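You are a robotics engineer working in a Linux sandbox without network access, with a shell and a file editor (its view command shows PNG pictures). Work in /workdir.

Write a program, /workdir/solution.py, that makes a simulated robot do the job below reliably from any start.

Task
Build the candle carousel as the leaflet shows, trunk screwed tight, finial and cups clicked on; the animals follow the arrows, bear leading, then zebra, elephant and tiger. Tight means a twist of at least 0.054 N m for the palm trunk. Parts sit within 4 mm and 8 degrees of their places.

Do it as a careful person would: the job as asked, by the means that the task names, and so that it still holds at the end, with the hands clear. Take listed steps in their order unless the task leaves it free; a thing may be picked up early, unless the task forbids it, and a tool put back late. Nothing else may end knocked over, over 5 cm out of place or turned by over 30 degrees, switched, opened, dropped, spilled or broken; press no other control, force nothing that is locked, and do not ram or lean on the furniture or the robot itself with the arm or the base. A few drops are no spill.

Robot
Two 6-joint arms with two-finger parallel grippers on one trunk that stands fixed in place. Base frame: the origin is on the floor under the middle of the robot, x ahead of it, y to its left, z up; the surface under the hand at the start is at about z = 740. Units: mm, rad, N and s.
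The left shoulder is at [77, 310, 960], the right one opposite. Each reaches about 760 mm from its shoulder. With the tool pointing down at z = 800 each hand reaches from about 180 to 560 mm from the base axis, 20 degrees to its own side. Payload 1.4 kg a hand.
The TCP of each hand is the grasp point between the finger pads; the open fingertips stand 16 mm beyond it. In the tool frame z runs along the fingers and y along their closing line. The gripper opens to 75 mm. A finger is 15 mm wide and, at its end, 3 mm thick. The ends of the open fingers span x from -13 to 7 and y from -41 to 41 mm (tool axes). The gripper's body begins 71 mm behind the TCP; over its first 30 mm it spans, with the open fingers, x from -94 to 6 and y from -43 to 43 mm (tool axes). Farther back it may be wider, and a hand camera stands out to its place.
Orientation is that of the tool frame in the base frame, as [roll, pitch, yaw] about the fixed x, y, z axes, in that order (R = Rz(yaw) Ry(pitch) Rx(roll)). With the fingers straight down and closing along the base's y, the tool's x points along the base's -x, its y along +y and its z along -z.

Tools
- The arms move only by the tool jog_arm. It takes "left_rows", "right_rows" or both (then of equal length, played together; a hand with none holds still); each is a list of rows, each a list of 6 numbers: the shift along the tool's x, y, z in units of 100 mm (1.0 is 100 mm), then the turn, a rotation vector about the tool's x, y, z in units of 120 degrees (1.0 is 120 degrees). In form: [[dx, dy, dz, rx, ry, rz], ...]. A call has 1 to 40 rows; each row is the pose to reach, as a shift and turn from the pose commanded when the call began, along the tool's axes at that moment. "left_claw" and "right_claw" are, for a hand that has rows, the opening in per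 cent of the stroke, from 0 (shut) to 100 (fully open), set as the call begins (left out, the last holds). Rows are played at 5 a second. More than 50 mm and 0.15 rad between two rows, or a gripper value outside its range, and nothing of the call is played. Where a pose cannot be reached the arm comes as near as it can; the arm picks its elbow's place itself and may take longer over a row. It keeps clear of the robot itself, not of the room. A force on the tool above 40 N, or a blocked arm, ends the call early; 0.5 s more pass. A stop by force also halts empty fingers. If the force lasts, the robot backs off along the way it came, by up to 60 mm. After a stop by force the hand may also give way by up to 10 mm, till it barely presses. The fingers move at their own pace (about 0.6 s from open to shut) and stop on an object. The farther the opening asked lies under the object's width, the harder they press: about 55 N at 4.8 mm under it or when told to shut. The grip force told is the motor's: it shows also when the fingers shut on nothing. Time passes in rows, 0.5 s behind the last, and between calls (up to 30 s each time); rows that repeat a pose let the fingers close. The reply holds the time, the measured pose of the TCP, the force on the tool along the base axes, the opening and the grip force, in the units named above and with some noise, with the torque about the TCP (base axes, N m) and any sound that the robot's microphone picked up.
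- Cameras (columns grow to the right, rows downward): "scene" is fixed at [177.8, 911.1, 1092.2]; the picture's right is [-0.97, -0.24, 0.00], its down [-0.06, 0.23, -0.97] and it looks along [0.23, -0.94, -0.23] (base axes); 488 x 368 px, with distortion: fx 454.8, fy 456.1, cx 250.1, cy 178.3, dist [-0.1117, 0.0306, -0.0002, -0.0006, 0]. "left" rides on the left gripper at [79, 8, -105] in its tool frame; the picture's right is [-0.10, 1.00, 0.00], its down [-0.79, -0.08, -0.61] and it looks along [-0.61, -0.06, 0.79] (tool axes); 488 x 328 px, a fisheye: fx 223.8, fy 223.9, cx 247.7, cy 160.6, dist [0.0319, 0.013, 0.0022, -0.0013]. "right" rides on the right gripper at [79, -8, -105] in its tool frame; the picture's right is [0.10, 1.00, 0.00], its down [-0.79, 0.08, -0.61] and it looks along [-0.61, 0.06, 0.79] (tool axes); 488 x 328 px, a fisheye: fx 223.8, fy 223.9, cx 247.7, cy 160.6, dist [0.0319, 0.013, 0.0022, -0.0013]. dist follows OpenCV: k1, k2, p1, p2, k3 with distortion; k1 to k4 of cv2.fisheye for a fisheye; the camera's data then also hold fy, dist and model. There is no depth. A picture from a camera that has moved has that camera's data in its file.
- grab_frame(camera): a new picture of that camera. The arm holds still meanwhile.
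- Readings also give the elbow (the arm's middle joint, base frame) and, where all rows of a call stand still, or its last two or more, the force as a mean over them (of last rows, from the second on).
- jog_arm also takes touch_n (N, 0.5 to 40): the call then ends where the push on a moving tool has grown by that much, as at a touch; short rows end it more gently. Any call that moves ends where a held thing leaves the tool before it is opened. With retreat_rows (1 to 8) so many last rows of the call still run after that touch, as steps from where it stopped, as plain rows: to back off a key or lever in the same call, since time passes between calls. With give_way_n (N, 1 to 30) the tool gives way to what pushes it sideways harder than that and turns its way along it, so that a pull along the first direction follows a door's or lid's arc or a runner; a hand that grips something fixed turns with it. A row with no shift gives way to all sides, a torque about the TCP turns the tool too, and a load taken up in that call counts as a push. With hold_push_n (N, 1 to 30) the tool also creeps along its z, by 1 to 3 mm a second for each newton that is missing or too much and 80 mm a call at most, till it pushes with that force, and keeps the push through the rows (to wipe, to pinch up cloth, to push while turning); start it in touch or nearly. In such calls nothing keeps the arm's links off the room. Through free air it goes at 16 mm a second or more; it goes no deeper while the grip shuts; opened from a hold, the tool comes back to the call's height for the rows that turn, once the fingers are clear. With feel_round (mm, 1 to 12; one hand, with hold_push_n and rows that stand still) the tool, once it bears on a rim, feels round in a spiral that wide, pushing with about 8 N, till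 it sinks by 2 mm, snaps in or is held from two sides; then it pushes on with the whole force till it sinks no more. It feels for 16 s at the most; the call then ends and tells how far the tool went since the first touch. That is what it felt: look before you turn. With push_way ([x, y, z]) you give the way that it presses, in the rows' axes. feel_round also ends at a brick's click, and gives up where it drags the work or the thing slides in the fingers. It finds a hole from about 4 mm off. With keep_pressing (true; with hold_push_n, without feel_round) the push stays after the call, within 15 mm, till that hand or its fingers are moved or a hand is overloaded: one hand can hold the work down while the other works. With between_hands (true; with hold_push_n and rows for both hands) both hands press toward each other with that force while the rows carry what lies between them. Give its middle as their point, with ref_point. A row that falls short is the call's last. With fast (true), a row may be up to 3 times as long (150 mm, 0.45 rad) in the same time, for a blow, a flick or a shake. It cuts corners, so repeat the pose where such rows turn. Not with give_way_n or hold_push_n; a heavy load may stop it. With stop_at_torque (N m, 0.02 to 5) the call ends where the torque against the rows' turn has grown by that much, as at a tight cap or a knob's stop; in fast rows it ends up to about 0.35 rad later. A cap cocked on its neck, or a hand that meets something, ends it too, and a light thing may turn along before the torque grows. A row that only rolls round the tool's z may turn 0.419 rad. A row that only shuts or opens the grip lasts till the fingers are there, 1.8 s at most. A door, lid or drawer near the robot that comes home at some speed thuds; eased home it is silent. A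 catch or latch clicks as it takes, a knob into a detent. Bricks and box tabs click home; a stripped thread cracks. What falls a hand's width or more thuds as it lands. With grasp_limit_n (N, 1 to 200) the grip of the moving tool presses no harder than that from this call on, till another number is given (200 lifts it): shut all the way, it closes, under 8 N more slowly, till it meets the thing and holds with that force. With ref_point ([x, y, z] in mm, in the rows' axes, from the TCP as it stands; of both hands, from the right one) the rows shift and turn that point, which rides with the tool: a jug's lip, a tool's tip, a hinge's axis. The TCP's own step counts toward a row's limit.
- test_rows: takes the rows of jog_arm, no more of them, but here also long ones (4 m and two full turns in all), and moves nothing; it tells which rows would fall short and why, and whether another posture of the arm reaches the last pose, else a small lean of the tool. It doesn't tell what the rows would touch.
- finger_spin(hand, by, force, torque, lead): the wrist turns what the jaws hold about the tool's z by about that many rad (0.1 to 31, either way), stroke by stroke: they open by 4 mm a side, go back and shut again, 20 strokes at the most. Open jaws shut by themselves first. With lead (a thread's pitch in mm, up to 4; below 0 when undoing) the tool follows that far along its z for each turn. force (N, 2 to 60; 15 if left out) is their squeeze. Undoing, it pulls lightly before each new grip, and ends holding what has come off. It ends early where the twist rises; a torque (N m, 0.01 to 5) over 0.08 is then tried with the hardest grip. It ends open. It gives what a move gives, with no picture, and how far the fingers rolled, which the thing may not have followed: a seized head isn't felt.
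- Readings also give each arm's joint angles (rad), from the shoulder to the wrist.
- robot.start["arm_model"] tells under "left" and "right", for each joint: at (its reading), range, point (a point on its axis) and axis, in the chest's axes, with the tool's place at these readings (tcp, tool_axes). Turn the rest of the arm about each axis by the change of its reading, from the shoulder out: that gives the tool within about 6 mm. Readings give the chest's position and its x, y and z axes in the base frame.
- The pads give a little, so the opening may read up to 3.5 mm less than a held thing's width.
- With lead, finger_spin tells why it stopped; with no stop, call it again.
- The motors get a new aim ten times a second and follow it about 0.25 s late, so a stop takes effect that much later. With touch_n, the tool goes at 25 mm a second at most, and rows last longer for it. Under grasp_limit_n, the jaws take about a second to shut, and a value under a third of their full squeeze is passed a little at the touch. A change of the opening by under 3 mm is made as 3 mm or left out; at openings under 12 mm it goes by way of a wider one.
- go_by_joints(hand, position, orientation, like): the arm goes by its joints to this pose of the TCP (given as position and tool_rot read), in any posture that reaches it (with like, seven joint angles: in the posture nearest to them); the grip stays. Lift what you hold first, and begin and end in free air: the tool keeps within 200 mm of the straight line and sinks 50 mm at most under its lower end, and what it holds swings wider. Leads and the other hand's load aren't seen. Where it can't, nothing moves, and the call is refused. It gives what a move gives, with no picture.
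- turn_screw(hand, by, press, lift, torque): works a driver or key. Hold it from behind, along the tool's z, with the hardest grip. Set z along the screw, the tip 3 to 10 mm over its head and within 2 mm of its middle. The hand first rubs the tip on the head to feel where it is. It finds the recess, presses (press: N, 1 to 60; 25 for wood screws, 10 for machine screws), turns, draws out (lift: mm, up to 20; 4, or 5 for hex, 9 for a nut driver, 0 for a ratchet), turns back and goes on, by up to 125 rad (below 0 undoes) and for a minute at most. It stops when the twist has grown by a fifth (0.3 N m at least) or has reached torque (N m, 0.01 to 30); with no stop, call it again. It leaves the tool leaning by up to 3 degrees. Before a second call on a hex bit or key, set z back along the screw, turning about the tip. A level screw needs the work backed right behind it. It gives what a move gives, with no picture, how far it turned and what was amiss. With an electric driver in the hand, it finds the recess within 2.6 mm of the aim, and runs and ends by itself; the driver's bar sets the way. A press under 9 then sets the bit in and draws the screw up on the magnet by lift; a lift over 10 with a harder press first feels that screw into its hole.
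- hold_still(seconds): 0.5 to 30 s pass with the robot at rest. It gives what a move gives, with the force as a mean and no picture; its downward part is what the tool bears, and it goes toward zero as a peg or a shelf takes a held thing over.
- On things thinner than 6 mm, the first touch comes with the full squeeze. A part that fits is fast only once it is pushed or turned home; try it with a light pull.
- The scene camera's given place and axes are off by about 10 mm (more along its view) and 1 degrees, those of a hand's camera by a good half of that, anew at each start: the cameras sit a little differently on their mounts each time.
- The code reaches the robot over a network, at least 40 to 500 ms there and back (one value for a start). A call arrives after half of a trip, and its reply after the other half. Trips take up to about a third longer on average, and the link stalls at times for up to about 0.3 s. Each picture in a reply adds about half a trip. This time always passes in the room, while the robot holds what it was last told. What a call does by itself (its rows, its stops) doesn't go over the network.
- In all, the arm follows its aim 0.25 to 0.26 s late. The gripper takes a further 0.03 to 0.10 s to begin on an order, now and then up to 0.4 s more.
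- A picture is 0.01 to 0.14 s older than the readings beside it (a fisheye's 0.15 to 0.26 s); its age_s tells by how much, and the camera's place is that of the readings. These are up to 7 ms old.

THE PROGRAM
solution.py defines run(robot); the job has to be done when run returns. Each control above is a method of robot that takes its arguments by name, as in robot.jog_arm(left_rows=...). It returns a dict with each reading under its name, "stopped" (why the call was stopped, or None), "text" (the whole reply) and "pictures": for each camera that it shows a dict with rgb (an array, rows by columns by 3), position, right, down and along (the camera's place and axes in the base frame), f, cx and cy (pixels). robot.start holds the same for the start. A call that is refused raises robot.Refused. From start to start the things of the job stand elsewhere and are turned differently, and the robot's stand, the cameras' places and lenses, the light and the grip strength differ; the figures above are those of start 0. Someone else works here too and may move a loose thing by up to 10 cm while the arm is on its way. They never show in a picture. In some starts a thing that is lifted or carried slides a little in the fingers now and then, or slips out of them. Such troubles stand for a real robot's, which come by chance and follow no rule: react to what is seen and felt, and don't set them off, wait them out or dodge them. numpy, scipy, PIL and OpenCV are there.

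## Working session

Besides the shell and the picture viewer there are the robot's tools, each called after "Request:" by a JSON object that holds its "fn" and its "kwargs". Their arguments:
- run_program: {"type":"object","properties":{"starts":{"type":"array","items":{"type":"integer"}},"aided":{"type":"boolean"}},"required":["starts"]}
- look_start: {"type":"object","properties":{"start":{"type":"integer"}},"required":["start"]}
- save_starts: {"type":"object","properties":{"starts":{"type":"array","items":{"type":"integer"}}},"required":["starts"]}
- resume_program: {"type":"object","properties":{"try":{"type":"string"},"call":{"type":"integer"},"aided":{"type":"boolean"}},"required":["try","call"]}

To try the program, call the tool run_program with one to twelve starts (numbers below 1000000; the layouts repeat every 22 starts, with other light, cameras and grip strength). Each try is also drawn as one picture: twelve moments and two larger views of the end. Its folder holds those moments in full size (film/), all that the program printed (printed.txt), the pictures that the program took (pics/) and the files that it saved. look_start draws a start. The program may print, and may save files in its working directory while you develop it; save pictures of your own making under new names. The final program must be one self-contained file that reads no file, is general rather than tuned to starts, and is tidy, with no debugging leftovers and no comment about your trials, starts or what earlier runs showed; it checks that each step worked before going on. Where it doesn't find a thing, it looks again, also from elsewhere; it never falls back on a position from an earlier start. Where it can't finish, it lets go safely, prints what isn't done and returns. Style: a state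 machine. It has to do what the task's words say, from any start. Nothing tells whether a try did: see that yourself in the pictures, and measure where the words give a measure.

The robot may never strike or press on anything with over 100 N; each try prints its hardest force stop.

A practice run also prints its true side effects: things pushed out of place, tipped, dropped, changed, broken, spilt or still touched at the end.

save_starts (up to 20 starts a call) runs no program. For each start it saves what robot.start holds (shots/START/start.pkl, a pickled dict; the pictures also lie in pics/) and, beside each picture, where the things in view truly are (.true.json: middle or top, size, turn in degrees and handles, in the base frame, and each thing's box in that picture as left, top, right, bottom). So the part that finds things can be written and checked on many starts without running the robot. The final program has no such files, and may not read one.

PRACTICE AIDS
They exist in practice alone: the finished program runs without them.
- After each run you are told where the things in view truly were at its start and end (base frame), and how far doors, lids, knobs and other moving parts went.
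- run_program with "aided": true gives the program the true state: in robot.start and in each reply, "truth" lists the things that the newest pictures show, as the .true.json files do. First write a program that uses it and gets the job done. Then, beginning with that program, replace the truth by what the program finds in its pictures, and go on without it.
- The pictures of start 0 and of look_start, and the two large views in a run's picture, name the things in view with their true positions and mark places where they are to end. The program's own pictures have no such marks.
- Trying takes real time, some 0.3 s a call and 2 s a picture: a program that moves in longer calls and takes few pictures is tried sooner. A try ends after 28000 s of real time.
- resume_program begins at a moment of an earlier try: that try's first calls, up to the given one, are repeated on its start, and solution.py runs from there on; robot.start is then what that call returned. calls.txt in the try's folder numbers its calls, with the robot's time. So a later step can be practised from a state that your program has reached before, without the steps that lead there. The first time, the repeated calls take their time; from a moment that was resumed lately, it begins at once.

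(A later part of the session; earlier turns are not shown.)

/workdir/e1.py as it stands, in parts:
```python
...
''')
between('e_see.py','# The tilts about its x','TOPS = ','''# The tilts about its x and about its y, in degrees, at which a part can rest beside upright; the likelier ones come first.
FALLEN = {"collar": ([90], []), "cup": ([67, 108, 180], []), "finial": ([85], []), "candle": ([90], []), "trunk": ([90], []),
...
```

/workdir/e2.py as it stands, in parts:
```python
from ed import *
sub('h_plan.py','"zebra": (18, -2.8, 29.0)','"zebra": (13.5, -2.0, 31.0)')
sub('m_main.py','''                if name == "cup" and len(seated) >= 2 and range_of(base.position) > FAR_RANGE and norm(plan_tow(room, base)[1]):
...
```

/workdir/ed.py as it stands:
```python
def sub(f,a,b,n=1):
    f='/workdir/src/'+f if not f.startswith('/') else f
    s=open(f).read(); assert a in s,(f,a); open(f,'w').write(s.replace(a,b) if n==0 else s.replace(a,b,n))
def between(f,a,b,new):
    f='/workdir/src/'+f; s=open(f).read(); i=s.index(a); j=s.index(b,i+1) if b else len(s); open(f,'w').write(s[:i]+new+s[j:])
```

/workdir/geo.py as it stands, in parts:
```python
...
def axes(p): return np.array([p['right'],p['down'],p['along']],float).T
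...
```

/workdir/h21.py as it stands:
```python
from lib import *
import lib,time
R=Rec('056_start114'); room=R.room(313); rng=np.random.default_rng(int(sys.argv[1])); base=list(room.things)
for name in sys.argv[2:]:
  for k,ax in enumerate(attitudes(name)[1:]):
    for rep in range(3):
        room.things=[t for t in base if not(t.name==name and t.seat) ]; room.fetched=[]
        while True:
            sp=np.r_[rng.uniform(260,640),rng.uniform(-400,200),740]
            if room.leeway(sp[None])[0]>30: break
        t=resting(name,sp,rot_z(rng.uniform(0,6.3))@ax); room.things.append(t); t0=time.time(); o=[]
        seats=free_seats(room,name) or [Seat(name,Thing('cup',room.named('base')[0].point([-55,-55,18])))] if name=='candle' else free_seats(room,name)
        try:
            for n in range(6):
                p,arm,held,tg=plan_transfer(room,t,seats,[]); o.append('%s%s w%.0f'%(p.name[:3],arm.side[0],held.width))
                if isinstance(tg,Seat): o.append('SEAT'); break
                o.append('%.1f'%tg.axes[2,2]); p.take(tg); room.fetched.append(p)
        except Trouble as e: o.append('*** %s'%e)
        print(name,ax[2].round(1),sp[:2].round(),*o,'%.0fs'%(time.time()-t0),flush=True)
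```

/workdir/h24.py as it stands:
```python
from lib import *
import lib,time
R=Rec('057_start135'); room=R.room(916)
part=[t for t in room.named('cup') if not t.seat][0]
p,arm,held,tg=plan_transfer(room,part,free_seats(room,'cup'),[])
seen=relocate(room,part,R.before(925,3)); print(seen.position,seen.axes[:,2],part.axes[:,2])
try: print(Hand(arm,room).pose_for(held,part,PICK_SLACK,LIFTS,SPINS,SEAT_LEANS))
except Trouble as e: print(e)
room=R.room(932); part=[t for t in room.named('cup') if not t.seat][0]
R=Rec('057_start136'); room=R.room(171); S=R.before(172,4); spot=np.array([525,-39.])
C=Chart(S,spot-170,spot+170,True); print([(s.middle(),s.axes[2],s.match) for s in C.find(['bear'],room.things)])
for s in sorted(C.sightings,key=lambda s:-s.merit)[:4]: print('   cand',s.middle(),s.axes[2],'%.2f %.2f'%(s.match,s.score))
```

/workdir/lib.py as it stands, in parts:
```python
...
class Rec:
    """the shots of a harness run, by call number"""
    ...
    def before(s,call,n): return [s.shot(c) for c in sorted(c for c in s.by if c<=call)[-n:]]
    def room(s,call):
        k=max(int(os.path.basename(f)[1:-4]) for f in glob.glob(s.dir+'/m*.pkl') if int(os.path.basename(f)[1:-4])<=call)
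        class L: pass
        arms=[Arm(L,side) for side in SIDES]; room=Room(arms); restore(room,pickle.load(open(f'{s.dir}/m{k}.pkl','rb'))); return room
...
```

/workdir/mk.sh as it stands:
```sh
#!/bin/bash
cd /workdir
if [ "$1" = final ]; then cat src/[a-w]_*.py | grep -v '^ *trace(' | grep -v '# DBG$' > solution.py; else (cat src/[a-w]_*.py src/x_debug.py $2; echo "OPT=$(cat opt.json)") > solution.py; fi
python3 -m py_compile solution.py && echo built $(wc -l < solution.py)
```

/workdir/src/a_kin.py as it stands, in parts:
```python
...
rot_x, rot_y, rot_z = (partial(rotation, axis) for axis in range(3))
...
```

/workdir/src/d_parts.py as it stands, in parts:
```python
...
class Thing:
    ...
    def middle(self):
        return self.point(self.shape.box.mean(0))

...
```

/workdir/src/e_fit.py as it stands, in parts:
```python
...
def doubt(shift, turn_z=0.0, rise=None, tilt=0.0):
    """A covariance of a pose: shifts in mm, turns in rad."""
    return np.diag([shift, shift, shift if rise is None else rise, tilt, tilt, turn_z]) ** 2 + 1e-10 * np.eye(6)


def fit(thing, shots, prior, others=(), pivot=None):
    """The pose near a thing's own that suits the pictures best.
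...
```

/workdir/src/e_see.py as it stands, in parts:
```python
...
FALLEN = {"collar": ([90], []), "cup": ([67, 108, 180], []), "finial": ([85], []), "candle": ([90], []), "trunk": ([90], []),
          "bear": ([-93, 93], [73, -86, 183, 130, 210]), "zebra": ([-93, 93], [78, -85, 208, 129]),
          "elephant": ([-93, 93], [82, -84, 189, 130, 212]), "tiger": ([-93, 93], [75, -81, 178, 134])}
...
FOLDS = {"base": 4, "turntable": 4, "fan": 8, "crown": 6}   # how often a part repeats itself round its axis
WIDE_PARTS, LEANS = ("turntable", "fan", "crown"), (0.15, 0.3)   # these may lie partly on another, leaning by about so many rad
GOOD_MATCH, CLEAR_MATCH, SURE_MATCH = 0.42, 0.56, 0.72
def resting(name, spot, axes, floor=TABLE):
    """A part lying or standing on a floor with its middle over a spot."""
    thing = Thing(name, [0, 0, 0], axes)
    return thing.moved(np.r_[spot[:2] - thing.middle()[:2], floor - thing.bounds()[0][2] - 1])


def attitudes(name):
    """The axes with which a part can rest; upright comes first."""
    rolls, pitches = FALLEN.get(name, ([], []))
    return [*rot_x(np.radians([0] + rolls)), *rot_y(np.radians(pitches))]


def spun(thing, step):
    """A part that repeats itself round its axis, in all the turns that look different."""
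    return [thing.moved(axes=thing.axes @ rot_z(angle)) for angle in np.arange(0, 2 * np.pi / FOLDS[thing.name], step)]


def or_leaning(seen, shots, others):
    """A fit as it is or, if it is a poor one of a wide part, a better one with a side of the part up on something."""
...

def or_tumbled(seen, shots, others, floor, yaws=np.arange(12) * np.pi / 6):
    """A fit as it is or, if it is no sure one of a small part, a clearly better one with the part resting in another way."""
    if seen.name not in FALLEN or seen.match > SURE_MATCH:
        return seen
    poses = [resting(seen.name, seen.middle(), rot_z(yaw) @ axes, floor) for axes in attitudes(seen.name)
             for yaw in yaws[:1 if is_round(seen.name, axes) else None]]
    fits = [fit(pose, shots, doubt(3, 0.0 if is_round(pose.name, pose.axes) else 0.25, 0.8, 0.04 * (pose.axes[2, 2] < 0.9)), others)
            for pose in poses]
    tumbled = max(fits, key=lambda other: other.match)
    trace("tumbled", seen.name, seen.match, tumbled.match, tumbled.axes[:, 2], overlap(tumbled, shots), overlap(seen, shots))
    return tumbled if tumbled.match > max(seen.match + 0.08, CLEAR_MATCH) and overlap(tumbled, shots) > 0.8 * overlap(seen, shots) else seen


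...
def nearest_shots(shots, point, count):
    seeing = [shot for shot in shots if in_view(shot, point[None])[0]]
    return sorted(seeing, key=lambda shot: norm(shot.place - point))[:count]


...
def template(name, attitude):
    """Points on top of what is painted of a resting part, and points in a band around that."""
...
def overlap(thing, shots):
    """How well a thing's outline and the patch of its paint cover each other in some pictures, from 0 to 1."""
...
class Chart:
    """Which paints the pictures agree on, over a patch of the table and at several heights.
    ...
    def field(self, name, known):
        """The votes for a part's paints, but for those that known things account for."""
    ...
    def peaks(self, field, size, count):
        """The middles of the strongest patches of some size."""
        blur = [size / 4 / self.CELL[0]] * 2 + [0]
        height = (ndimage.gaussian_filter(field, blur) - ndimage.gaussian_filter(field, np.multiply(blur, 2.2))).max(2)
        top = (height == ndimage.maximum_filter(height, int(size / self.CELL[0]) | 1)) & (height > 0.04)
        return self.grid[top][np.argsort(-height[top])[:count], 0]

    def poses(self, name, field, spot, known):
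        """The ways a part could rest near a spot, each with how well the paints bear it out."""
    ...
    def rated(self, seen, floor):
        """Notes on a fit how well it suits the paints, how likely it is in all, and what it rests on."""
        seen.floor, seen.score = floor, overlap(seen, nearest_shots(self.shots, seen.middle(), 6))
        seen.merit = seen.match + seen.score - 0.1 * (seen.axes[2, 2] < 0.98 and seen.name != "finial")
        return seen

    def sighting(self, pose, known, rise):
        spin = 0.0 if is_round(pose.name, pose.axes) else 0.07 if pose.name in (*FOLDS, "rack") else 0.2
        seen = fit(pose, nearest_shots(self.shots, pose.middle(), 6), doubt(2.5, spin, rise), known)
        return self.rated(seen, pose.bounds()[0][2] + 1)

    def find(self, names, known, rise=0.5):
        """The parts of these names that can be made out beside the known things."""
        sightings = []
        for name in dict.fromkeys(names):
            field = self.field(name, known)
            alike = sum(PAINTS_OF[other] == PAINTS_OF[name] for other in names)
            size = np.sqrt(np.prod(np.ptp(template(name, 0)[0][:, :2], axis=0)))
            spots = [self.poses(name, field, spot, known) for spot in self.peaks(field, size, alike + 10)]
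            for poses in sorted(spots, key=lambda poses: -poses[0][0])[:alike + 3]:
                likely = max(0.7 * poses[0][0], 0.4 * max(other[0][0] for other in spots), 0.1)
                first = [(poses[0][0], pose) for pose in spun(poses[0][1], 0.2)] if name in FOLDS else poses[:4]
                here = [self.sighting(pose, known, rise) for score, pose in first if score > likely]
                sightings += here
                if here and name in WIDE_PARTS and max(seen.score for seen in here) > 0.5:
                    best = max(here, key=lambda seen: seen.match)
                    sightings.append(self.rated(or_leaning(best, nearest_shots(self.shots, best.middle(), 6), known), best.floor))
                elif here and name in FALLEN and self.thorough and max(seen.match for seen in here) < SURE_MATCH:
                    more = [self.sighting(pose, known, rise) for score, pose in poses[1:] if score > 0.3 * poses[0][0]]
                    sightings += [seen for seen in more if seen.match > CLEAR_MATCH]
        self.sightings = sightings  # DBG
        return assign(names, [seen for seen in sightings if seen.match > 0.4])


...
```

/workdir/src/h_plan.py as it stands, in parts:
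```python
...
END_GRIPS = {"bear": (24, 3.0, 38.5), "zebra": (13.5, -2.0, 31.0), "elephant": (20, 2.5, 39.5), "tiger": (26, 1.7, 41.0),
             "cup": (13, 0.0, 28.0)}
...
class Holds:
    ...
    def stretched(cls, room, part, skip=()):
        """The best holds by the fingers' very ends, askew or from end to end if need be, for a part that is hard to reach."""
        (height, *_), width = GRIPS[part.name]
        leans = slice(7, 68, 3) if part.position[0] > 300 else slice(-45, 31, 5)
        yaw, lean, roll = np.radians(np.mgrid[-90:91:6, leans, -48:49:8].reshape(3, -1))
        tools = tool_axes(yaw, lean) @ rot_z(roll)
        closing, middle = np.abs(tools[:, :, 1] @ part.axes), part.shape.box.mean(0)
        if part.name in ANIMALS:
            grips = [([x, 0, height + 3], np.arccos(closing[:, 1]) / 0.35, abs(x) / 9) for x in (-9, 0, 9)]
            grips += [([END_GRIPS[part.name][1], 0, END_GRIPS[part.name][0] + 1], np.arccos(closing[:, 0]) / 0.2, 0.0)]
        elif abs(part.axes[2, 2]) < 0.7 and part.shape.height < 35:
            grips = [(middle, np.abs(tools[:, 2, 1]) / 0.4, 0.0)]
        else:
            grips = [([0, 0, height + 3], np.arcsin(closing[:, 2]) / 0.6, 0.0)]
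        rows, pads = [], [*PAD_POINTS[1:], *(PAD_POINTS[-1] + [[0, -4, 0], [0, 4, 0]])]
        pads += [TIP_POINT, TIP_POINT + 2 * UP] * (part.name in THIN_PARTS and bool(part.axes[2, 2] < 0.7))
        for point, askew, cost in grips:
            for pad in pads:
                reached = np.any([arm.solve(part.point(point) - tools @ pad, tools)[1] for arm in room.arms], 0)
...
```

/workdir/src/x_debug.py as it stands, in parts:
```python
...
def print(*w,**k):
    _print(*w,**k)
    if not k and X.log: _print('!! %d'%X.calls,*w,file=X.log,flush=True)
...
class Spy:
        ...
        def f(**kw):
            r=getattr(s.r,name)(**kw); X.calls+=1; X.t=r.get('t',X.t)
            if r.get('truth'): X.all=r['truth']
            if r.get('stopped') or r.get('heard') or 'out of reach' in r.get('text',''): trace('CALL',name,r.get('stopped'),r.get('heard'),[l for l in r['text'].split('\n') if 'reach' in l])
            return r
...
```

```bash
cd /workdir && cat o1.txt; cat src/e_paint.py | sed -n 1,64p; cat > h30.py <<'E'
from lib import *
import lib,time
R=Rec('057_start136'); room=R.room(171); S=R.before(172,4); spot=np.array([525,-39.])
C=Chart(S,spot-170,spot+170,True); f=C.field('bear',room.things)
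i=((np.array([505,23,745])-C.corner)/C.CELL).round().astype(int); print(f[i[0]-6:i[0]+7,i[1]-6:i[1]+7].max(2))
size=np.sqrt(np.prod(np.ptp(template('bear',0)[0][:,:2],axis=0))); P=C.peaks(f,size,11); print(P)
for p in P:
    ps=C.poses('bear',f,p,room.things); print(p,[(round(s,2),t.axes[2].round(1)) for s,t in ps[:3]])
for k,ax in enumerate(attitudes('bear')):
    best=max((fit(resting('bear',np.array([505,23.]),rot_z(y)@ax),S,doubt(3,.25,.8,.04),room.things) for y in np.arange(12)*np.pi/6),key=lambda s:s.match); print(k,ax[2],best.match,overlap(best,S),best.middle())
E
python h30.py
```

```text
zebra [ 0.  -1.  -0.1] [454. 170.] zebl w31 1.0 zebl w13 1.0 zebr w13 SEAT 6s

# ------------------------------------------------------------------ colours

HUES = np.array([[1 / 3, 1 / 3, 1 / 3], [0.98, -1.26, 0.23], [0, 1, -1]], np.float32)   # lightness, redness, yellowness

# Ranges of these three, counted from the table's own.
PAINTS = {"table": ((-1.2, 0.5), (-0.06, 0.07), (-0.09, 0.09)),
          "white": ((0.0, 1.5), (-0.07, 0.04), (-0.1, -0.02)),
          "grey": ((-1.2, 0.45), (-0.09, 0.02), (-0.25, -0.09)),
          "pine": ((-0.5, 0.6), (0.03, 0.12), (0.12, 0.3)),
          "brass": ((-1.7, 1.0), (-0.15, 0.17), (0.33, 1.8)),
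          "brown": ((-1.7, 0.0), (0.14, 0.35), (-0.02, 0.44)),
          "orange": ((-1.4, 0.5), (0.33, 0.53), (0.36, 1.5)),
          "red": ((-1.5, 0.3), (0.5, 1.5), (-0.1, 0.5)),
          "green": ((-1.7, 0.2), (-1.2, -0.3), (0.15, 1.0))}
PAINT_NUMBER = {paint: k + 1 for k, paint in enumerate(PAINTS)}


def hues(rgb):
    return np.log(rgb.astype(np.float32) + 8) @ HUES.T


def table_hue(shots):
    """The colour of the table in one camera's pictures: the commonest that is nearly grey."""
    points = np.stack(np.meshgrid(np.arange(300, 640, 8.0), np.arange(-440, 220, 8.0), TABLE), -1).reshape(-1, 3)
    seen = np.vstack([hues(sample(s.rgb, s.pixels(points)))[in_view(s, points) & (unit(s.place - points)[:, 2] > 0.45)]
                      for s in shots])
    hue = np.array([0, -0.2, 0.11])
    for width in (0.2, 0.12, 0.07, 0.05):
        hue = np.median(seen[norm((seen - hue)[:, 1:]) < width], 0)
    return hue


def paint_numbers(shot):
    """For each pixel the number of its paint, or 0."""
    if shot.paints is None:
        colours = hues(cv2.GaussianBlur(shot.rgb.astype(np.float32), (0, 0), 0.8)) - shot.calibration.table_hue.astype(np.float32)
        shot.paints = np.zeros(shot.rgb.shape[:2], np.uint8)
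        for paint, ranges in PAINTS.items():
            shot.paints[cv2.inRange(colours, *np.transpose(ranges)) > 0] = PAINT_NUMBER[paint]
        shot.paints[shot.paints == PAINT_NUMBER["table"]] = 0
        smooth = ndimage.gaussian_gradient_magnitude(colours[..., 0], 1.0) < 0.022
        patches, count = ndimage.label(ndimage.binary_opening(smooth & (cv2.inRange(colours, *np.transpose(PAINTS["table"])) > 0),
                                                              iterations=2))
        plain = np.bincount(patches.ravel(), norm(colours[..., 1:]).ravel() < 0.035)
        is_table = (plain > 400) & (plain > 0.25 * np.bincount(patches.ravel())) & (np.arange(count + 1) > 0)
        grown = ndimage.binary_dilation(is_table[patches], iterations=4, mask=norm(colours[..., 1:]) < 0.04)
        shot.paints[grown] = PAINT_NUMBER["table"]
    return shot.paints


def votes(shots, points, numbers=paint_numbers):
    """For each paint the share of the pictures that show it at some points; near and steep views count more."""
    flat = points.reshape(-1, 3).astype(np.float32)
    tally = np.zeros((len(PAINTS) + 1, len(flat)), np.float32)
    for shot in shots:
        sight = flat - shot.place.astype(np.float32)
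        weights = (200 * sight[:, 2] / norm(sight) ** 2) ** 2
        rows = np.flatnonzero((weights > 0.03) & (sight[:, 2] < -30))
        pixels = np.round(shot.lens.pixels(sight[rows] @ shot.axes.astype(np.float32))).astype(int)
        inside = ((pixels >= 0) & (pixels < shot.lens.size)).all(1)
        rows, (u, v) = rows[inside], pixels[inside].T
        tally[numbers(shot)[v, u], rows] += weights[rows] * ~shot.covered[v, u]
    return dict(zip(PAINTS, (tally[1:] / (tally.sum(0) + 0.05)).reshape(-1, *points.shape[:-1])))
[[0.24 0.24 0.4  0.89 0.89 0.98 0.98 0.89 0.89 0.89 0.89 0.89 0.7 ]
 [0.24 0.41 0.98 0.88 0.88 0.88 0.98 0.89 0.88 0.89 0.89 0.88 0.88]
 [0.43 0.34 0.68 0.86 0.87 0.87 0.87 0.88 0.88 0.88 0.88 0.88 0.88]
 [0.43 0.42 0.85 0.86 0.86 0.86 0.86 0.86 0.86 0.88 0.88 0.87 0.88]
 [0.43 0.42 0.85 0.84 0.85 0.85 0.85 0.85 0.85 0.85 0.72 0.87 0.87]
 [0.21 0.61 0.98 0.97 0.97 0.97 0.97 0.64 0.76 0.64 0.64 0.65 0.87]
 [0.   0.75 0.97 0.77 0.83 0.76 0.76 0.62 0.76 0.63 0.63 0.64 0.64]
 [0.16 0.6  0.75 0.75 0.61 0.61 0.75 0.62 0.62 0.62 0.63 0.63 0.76]
 [0.16 0.38 0.39 0.6  0.6  0.6  0.61 0.61 0.57 0.58 0.58 0.58 0.62]
 [0.37 0.37 0.38 0.13 0.2  0.59 0.6  0.6  0.43 0.43 0.44 0.44 0.75]
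 [0.   0.15 0.16 0.15 0.15 0.14 0.15 0.15 0.41 0.57 0.43 0.43 0.58]
 [0.17 0.16 0.16 0.15 0.15 0.15 0.15 0.15 0.41 0.57 0.42 0.23 0.37]
 [0.   0.   0.17 0.   0.   0.16 0.16 0.15 0.15 0.41 0.15 0.15 0.15]]
[[ 490.   28.  745.]
 [ 460.  -95.  745.]
 [ 631. -209.  745.]
 [ 694. -146.  745.]
 [ 631.   43.  745.]
 [ 664.   64.  745.]
 [ 676. -146.  745.]
 [ 685. -209.  745.]
 [ 466.  -26.  745.]
 [ 598.   61.  745.]
 [ 631.    7.  745.]]
[490.  28. 745.] [(np.float64(0.43), array([0., 0., 1.])), (np.float64(0.41), array([0., 0., 1.])), (np.float64(0.41), array([ 0.1,  0. , -1. ]))]
[460. -95. 745.] [(np.float64(0.25), array([0., 0., 1.])), (np.float64(0.25), array([0., 0., 1.])), (np.float64(0.23), array([1. , 0. , 0.1]))]
[ 631. -209.  745.] [(np.float64(0.11), array([0., 0., 1.])), (np.float64(0.11), array([0., 0., 1.])), (np.float64(0.1), array([0., 0., 1.]))]
[ 694. -146.  745.] [(np.float64(0.04), array([0., 0., 1.])), (np.float64(0.04), array([0., 0., 1.])), (np.float64(0.04), array([0., 0., 1.]))]
[631.  43. 745.] [(np.float64(0.26), array([1. , 0. , 0.1])), (np.float64(0.25), array([1. , 0. , 0.1])), (np.float64(0.24), array([1. , 0. , 0.1]))]
[664.  64. 745.] [(np.float64(0.29), array([0., 0., 1.])), (np.float64(0.29), array([0., 0., 1.])), (np.float64(0.28), array([0., 0., 1.]))]
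[ 676. -146.  745.] [(np.float64(0.06), array([0., 0., 1.])), (np.float64(0.06), array([0., 0., 1.])), (np.float64(0.05), array([0., 0., 1.]))]
[ 685. -209.  745.] [(np.float64(0.01), array([0., 0., 1.])), (np.float64(0.01), array([0., 0., 1.])), (np.float64(0.01), array([0., 0., 1.]))]
[466. -26. 745.] [(np.float64(0.09), array([0., 0., 1.])), (np.float64(0.08), array([-0.8,  0. , -0.6])), (np.float64(0.08), array([-0.8,  0. , -0.6]))]
[598.  61. 745.] [(np.float64(0.15), array([0., 0., 1.])), (np.float64(0.14), array([-1. ,  0. ,  0.3])), (np.float64(0.12), array([-1. ,  0. ,  0.3]))]
[631.   7. 745.] [(np.float64(0.09), array([1. , 0. , 0.1])), (np.float64(0.08), array([1. , 0. , 0.1])), (np.float64(0.07), array([1. , 0. , 0.1]))]
0 [0. 0. 1.] 0.32197666775884687 0.36243881830453284 [502.8   19.65 758.34]
1 [ 0.   -1.   -0.05] 0.3234064073512558 0.3523214194406095 [509.    27.25 747.66]
2 [ 0.    1.   -0.05] 0.32092204649092854 0.37178035837189066 [507.34  29.9  748.15]
3 [-0.96  0.    0.29] 0.3608610390781362 0.3460837484867666 [502.86  21.54 760.74]
4 [1.   0.   0.07] 0.3535174157258547 0.33679534407515876 [502.73  18.71 757.93]
5 [ 0.05  0.   -1.  ] 0.5126010208783387 0.32560968757794106 [504.47  20.64 758.37]
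6 [-0.77  0.   -0.64] 0.5157589650591667 0.37668894473896286 [500.96  22.07 762.66]
7 [ 0.5   0.   -0.87] 0.8043464692252802 0.38685717996568436 [502.84  20.79 759.58]
```

```bash
cd /workdir && cat >> h30.py <<'E'
t0=time.time(); seen=C.sighting(C.poses('bear',f,P[0],room.things)[0][1],room.things,.5); print(seen.middle(),seen.match)
for k in range(2):
    fits=[fit(resting('bear',seen.middle(),rot_z(y)@ax),S,doubt(6,.25,.8,.04),room.things) for ax in attitudes('bear') for y in np.arange(12)*np.pi/6]
    seen=max(fits,key=lambda s:s.match); print(seen.middle(),seen.match,seen.axes[2],time.time()-t0)
E
python h30.py | tail -3; cat o1.txt
```

```text
[489.83  27.48 757.85] 0.2402522971822902
[502.77  20.74 759.58] 0.8082812102627944 [ 0.45  0.03 -0.89] 9.428447484970093
[502.78  20.74 759.63] 0.8054978456100175 [ 0.46  0.02 -0.89] 20.291746377944946
zebra [ 0.  -1.  -0.1] [454. 170.] zebl w31 1.0 zebl w13 1.0 zebr w13 SEAT 6s
zebra [ 0.  -1.  -0.1] [ 432. -320.] zebr w31 -0.1 zebr w31 1.0 zebr w13 SEAT 13s
zebra [ 0.  -1.  -0.1] [444. 188.] zebl w31 -0.1 zebr w31 1.0 zebr w13 SEAT 12s
zebra [ 0.   1.  -0.1] [ 626. -310.] *** no hand can get at the zebra 1s
zebra [ 0.   1.  -0.1] [ 511. -253.] zebr w31 1.0 zebl w13 1.0 zebr w13 SEAT 9s
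zebra [ 0.   1.  -0.1] [ 420. -336.] zebr w31 1.0 zebl w13 1.0 zebr w13 SEAT 8s
zebra [-1.   0.   0.2] [ 467. -282.] zebr w13 0.2 zebr w13 1.0 zebr w13 SEAT 16s
```

```bash
cd /workdir && cat > e3.py <<'E'
from ed import *
sub('h_plan.py','''            grips += [([END_GRIPS[part.name][1], 0, END_GRIPS[part.name][0] + 1], np.arccos(closing[:, 0]) / 0.2, 0.0)]
''','''            grips += [([END_GRIPS[part.name][1], 0, END_GRIPS[part.name][0] + 1], np.arccos(closing[:, 0]) / 0.2, 0.0),
                      ([-5, 0, 17], np.arccos(closing[:, 2]) / 0.3, 0.0)]
''')
sub('e_see.py','def or_tumbled(seen, shots, others, floor, yaws=np.arange(12) * np.pi / 6):','def or_tumbled(seen, shots, others, floor, yaws=np.arange(12) * np.pi / 6, spread=3.0):')
sub('e_see.py','fit(pose, shots, doubt(3, 0.0 if is_round','fit(pose, shots, doubt(spread, 0.0 if is_round')
between('e_see.py','''            for poses in sorted(spots, key''','''        self.sightings = sightings''','''            for rank, poses in enumerate(sorted(spots, key=lambda poses: -poses[0][0])[:alike + 3]):
                likely = max(0.7 * poses[0][0], 0.4 * max(other[0][0] for other in spots), 0.1)
                first = [(poses[0][0], pose) for pose in spun(poses[0][1], 0.2)] if name in FOLDS else poses[:4]
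                here = [self.sighting(pose, known, rise) for score, pose in first if score > likely]
                if not here:
                    continue
                best = max(here, key=lambda seen: seen.match)
                shots = nearest_shots(self.shots, best.middle(), 6)
                if name in WIDE_PARTS and max(seen.score for seen in here) > 0.5:
                    here.append(self.rated(or_leaning(best, shots, known), best.floor))
                elif name in FALLEN and self.thorough and best.match < SURE_MATCH:
                    more = [self.sighting(pose, known, rise) for score, pose in poses[1:] if score > 0.3 * poses[0][0]]
                    here += [seen for seen in more if seen.match > CLEAR_MATCH]
                    if rank < 2 and all(seen.match < CLEAR_MATCH for seen in here + sightings if seen.name == name):
                        tumbled = or_tumbled(best, shots, known, best.floor, spread=6.0)
                        here += [self.rated(tumbled, best.floor)] if tumbled is not best and tumbled.match > 0.65 else []
                sightings += here
''')
E
python e3.py; ./mk.sh dbg; python h24.py | tail -5;  (timeout 100 python h21.py 1 zebra > o1.txt 2>&1 &) ; timeout 280 python h18.py 2>&1 | grep "found\|^056\|Error" | cut -c1-200; cat o1.txt
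```

```text
built 2877
[(array([502.74,  20.75, 759.63]), array([ 0.46,  0.02, -0.89]), np.float64(0.8058939174871274))]
   cand [502.74  20.75 759.63] [ 0.46  0.02 -0.89] 0.81 0.39
   cand [663.81  66.66 775.85] [ 0. -0.  1.] 0.39 0.42
   cand [665.79  65.8  775.76] [0. 0. 1.] 0.28 0.48
   cand [669.86  69.2  775.94] [-0. -0.  1.] 0.30 0.41
056_start114 [541.9   22.58 855.26] [([563.0, 64.0, 776.0], 180, -101.0)]
  found [(array([559.63,  65.58, 775.82]), array([-0.03, -0.  , -1.  ]))] 6.1s
056_start115 [ 599.81 -196.81  837.94] [([605.0, -204.0, 777.0], 19, -41.0)]
  found [(array([ 601.66, -202.65,  777.19]), array([0.08, 0.32, 0.94]))] 15.6s
056_start122 [266.   200.34 849.41] [([270.0, 312.0, 759.0], 84, 89.0)]
  found [(array([267.92, 313.37, 757.53]), array([ 0.99, -0.  ,  0.1 ]))] 17.5s
056_start117 [319.12  41.36 758.04] [([321.0, 44.0, 760.0], 95, -22.0)]
  found [(array([317.45,  43.14, 757.14]), array([ 1.  ,  0.  , -0.07]))] 17.7s
056_start113 [433.54 -31.29 817.07] [([404.0, -19.0, 747.0], 94, -52.0)]
  found [(array([400.39, -18.28, 747.43]), array([-0.  ,  1.  , -0.05]))] 0.8s
zebra [ 0.  -1.  -0.1] [454. 170.] zebl w31 1.0 zebl w13 1.0 zebr w13 SEAT 12s
zebra [ 0.  -1.  -0.1] [ 432. -320.] zebr w31 -0.1 zebr w31 1.0 zebr w13 SEAT 20s
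zebra [ 0.  -1.  -0.1] [444. 188.] zebl w31 -0.1 zebr w31 1.0 zebr w13 SEAT 22s
zebra [ 0.   1.  -0.1] [ 626. -310.] zebr w33 -0.1 zebl w31 1.0 zebl w13 1.0 zebr w13 SEAT 17s
zebra [ 0.   1.  -0.1] [ 511. -253.] zebr w31 1.0 zebl w13 1.0 zebr w13 SEAT 10s
zebra [ 0.   1.  -0.1] [ 420. -336.] zebr w31 1.0 zebl w13 1.0 zebr w13 SEAT 9s
zebra [ 0.5  0.  -0.9] [431. 174.] zebl w16 0.1 zebl w13 1.0 zebr w13 SEAT 19s
zebra [ 0.5  0.  -0.9] [ 397. -344.] zebr w13 0.1 zebr w13 SEAT 11s
zebra [ 0.5  0.  -0.9] [423.  11.] zebr w16 0.1 zebr w13 SEAT 9s
zebra [-0.8  0.  -0.6] [ 407. -388.] zebr w13 0.2 zebr w13 1.0 zebr w13 SEAT 21s
zebra [-0.8  0.  -0.6] [389. 125.] zebl w13 0.2 zebr w13 1.0 zebr w13 SEAT 24s
```

```bash
cd /workdir; pgrep -af "python" | head; cat opt.json; grep -c "" solution.py; grep -n "spread=6.0\|13.5, -2.0\|stuck" solution.py; ls runs | tail -2
```

```text
{'drop':0.1,'most':3,'w':{'cup':1.6,'collar':2.0,'candle':0.5,'trunk':0.7,'crown':0.4,'fan':0.7,'finial':0.4,'turntable':0.7}}
2877
1102:                        tumbled = or_tumbled(best, shots, known, best.floor, spread=6.0)
1715:END_GRIPS = {"bear": (24, 3.0, 38.5), "zebra": (13.5, -2.0, 31.0), "elephant": (20, 2.5, 39.5), "tiger": (26, 1.7, 41.0),
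2581:                stuck = self.attempts > PATIENCE / 3 and any(cup.fast for cup in room.named("cup"))
2582:                if (too_far or stuck) and norm(plan_tow(room, base)[1]):
057_start136
057_start137
```

```bash
cd /workdir && echo "{'drop':0.05,'most':2,'w':{'cup':1.0,'collar':1.0,'zebra':5.0,'bear':1.0,'tiger':1.0,'elephant':1.0,'candle':0.3,'trunk':0.5,'crown':0.3,'fan':0.5,'finial':0.5,'turntable':0.5}}" > opt.json && ./mk.sh dbg && cp -r src src_old9 && timeout 200 python dry.py 6 2>&1 | cut -c1-330
```

```text
built 2877
L6 42s c761 r2530 p253 colR2/3 turR1/1 beaR1/22 zebR1/8r zebR0/1 eleR0/1 tigL1/8r tigR0/1 truL0/0 croR2/3 fanR2/3 finL5/7 [r1] cupR3/4 (39/54) [r3] cupL2/3 (-40/55) [r4] cupR2/6 (-90/-34) [r4] cupL3/9 (-100/60) [r5] canL0/1 (-40/55) canR0/1 (29/59) canL1/3 (-90/65) canR2/3 (-90/-25) ***the carousel is built*** | watch n38 [[220,
```

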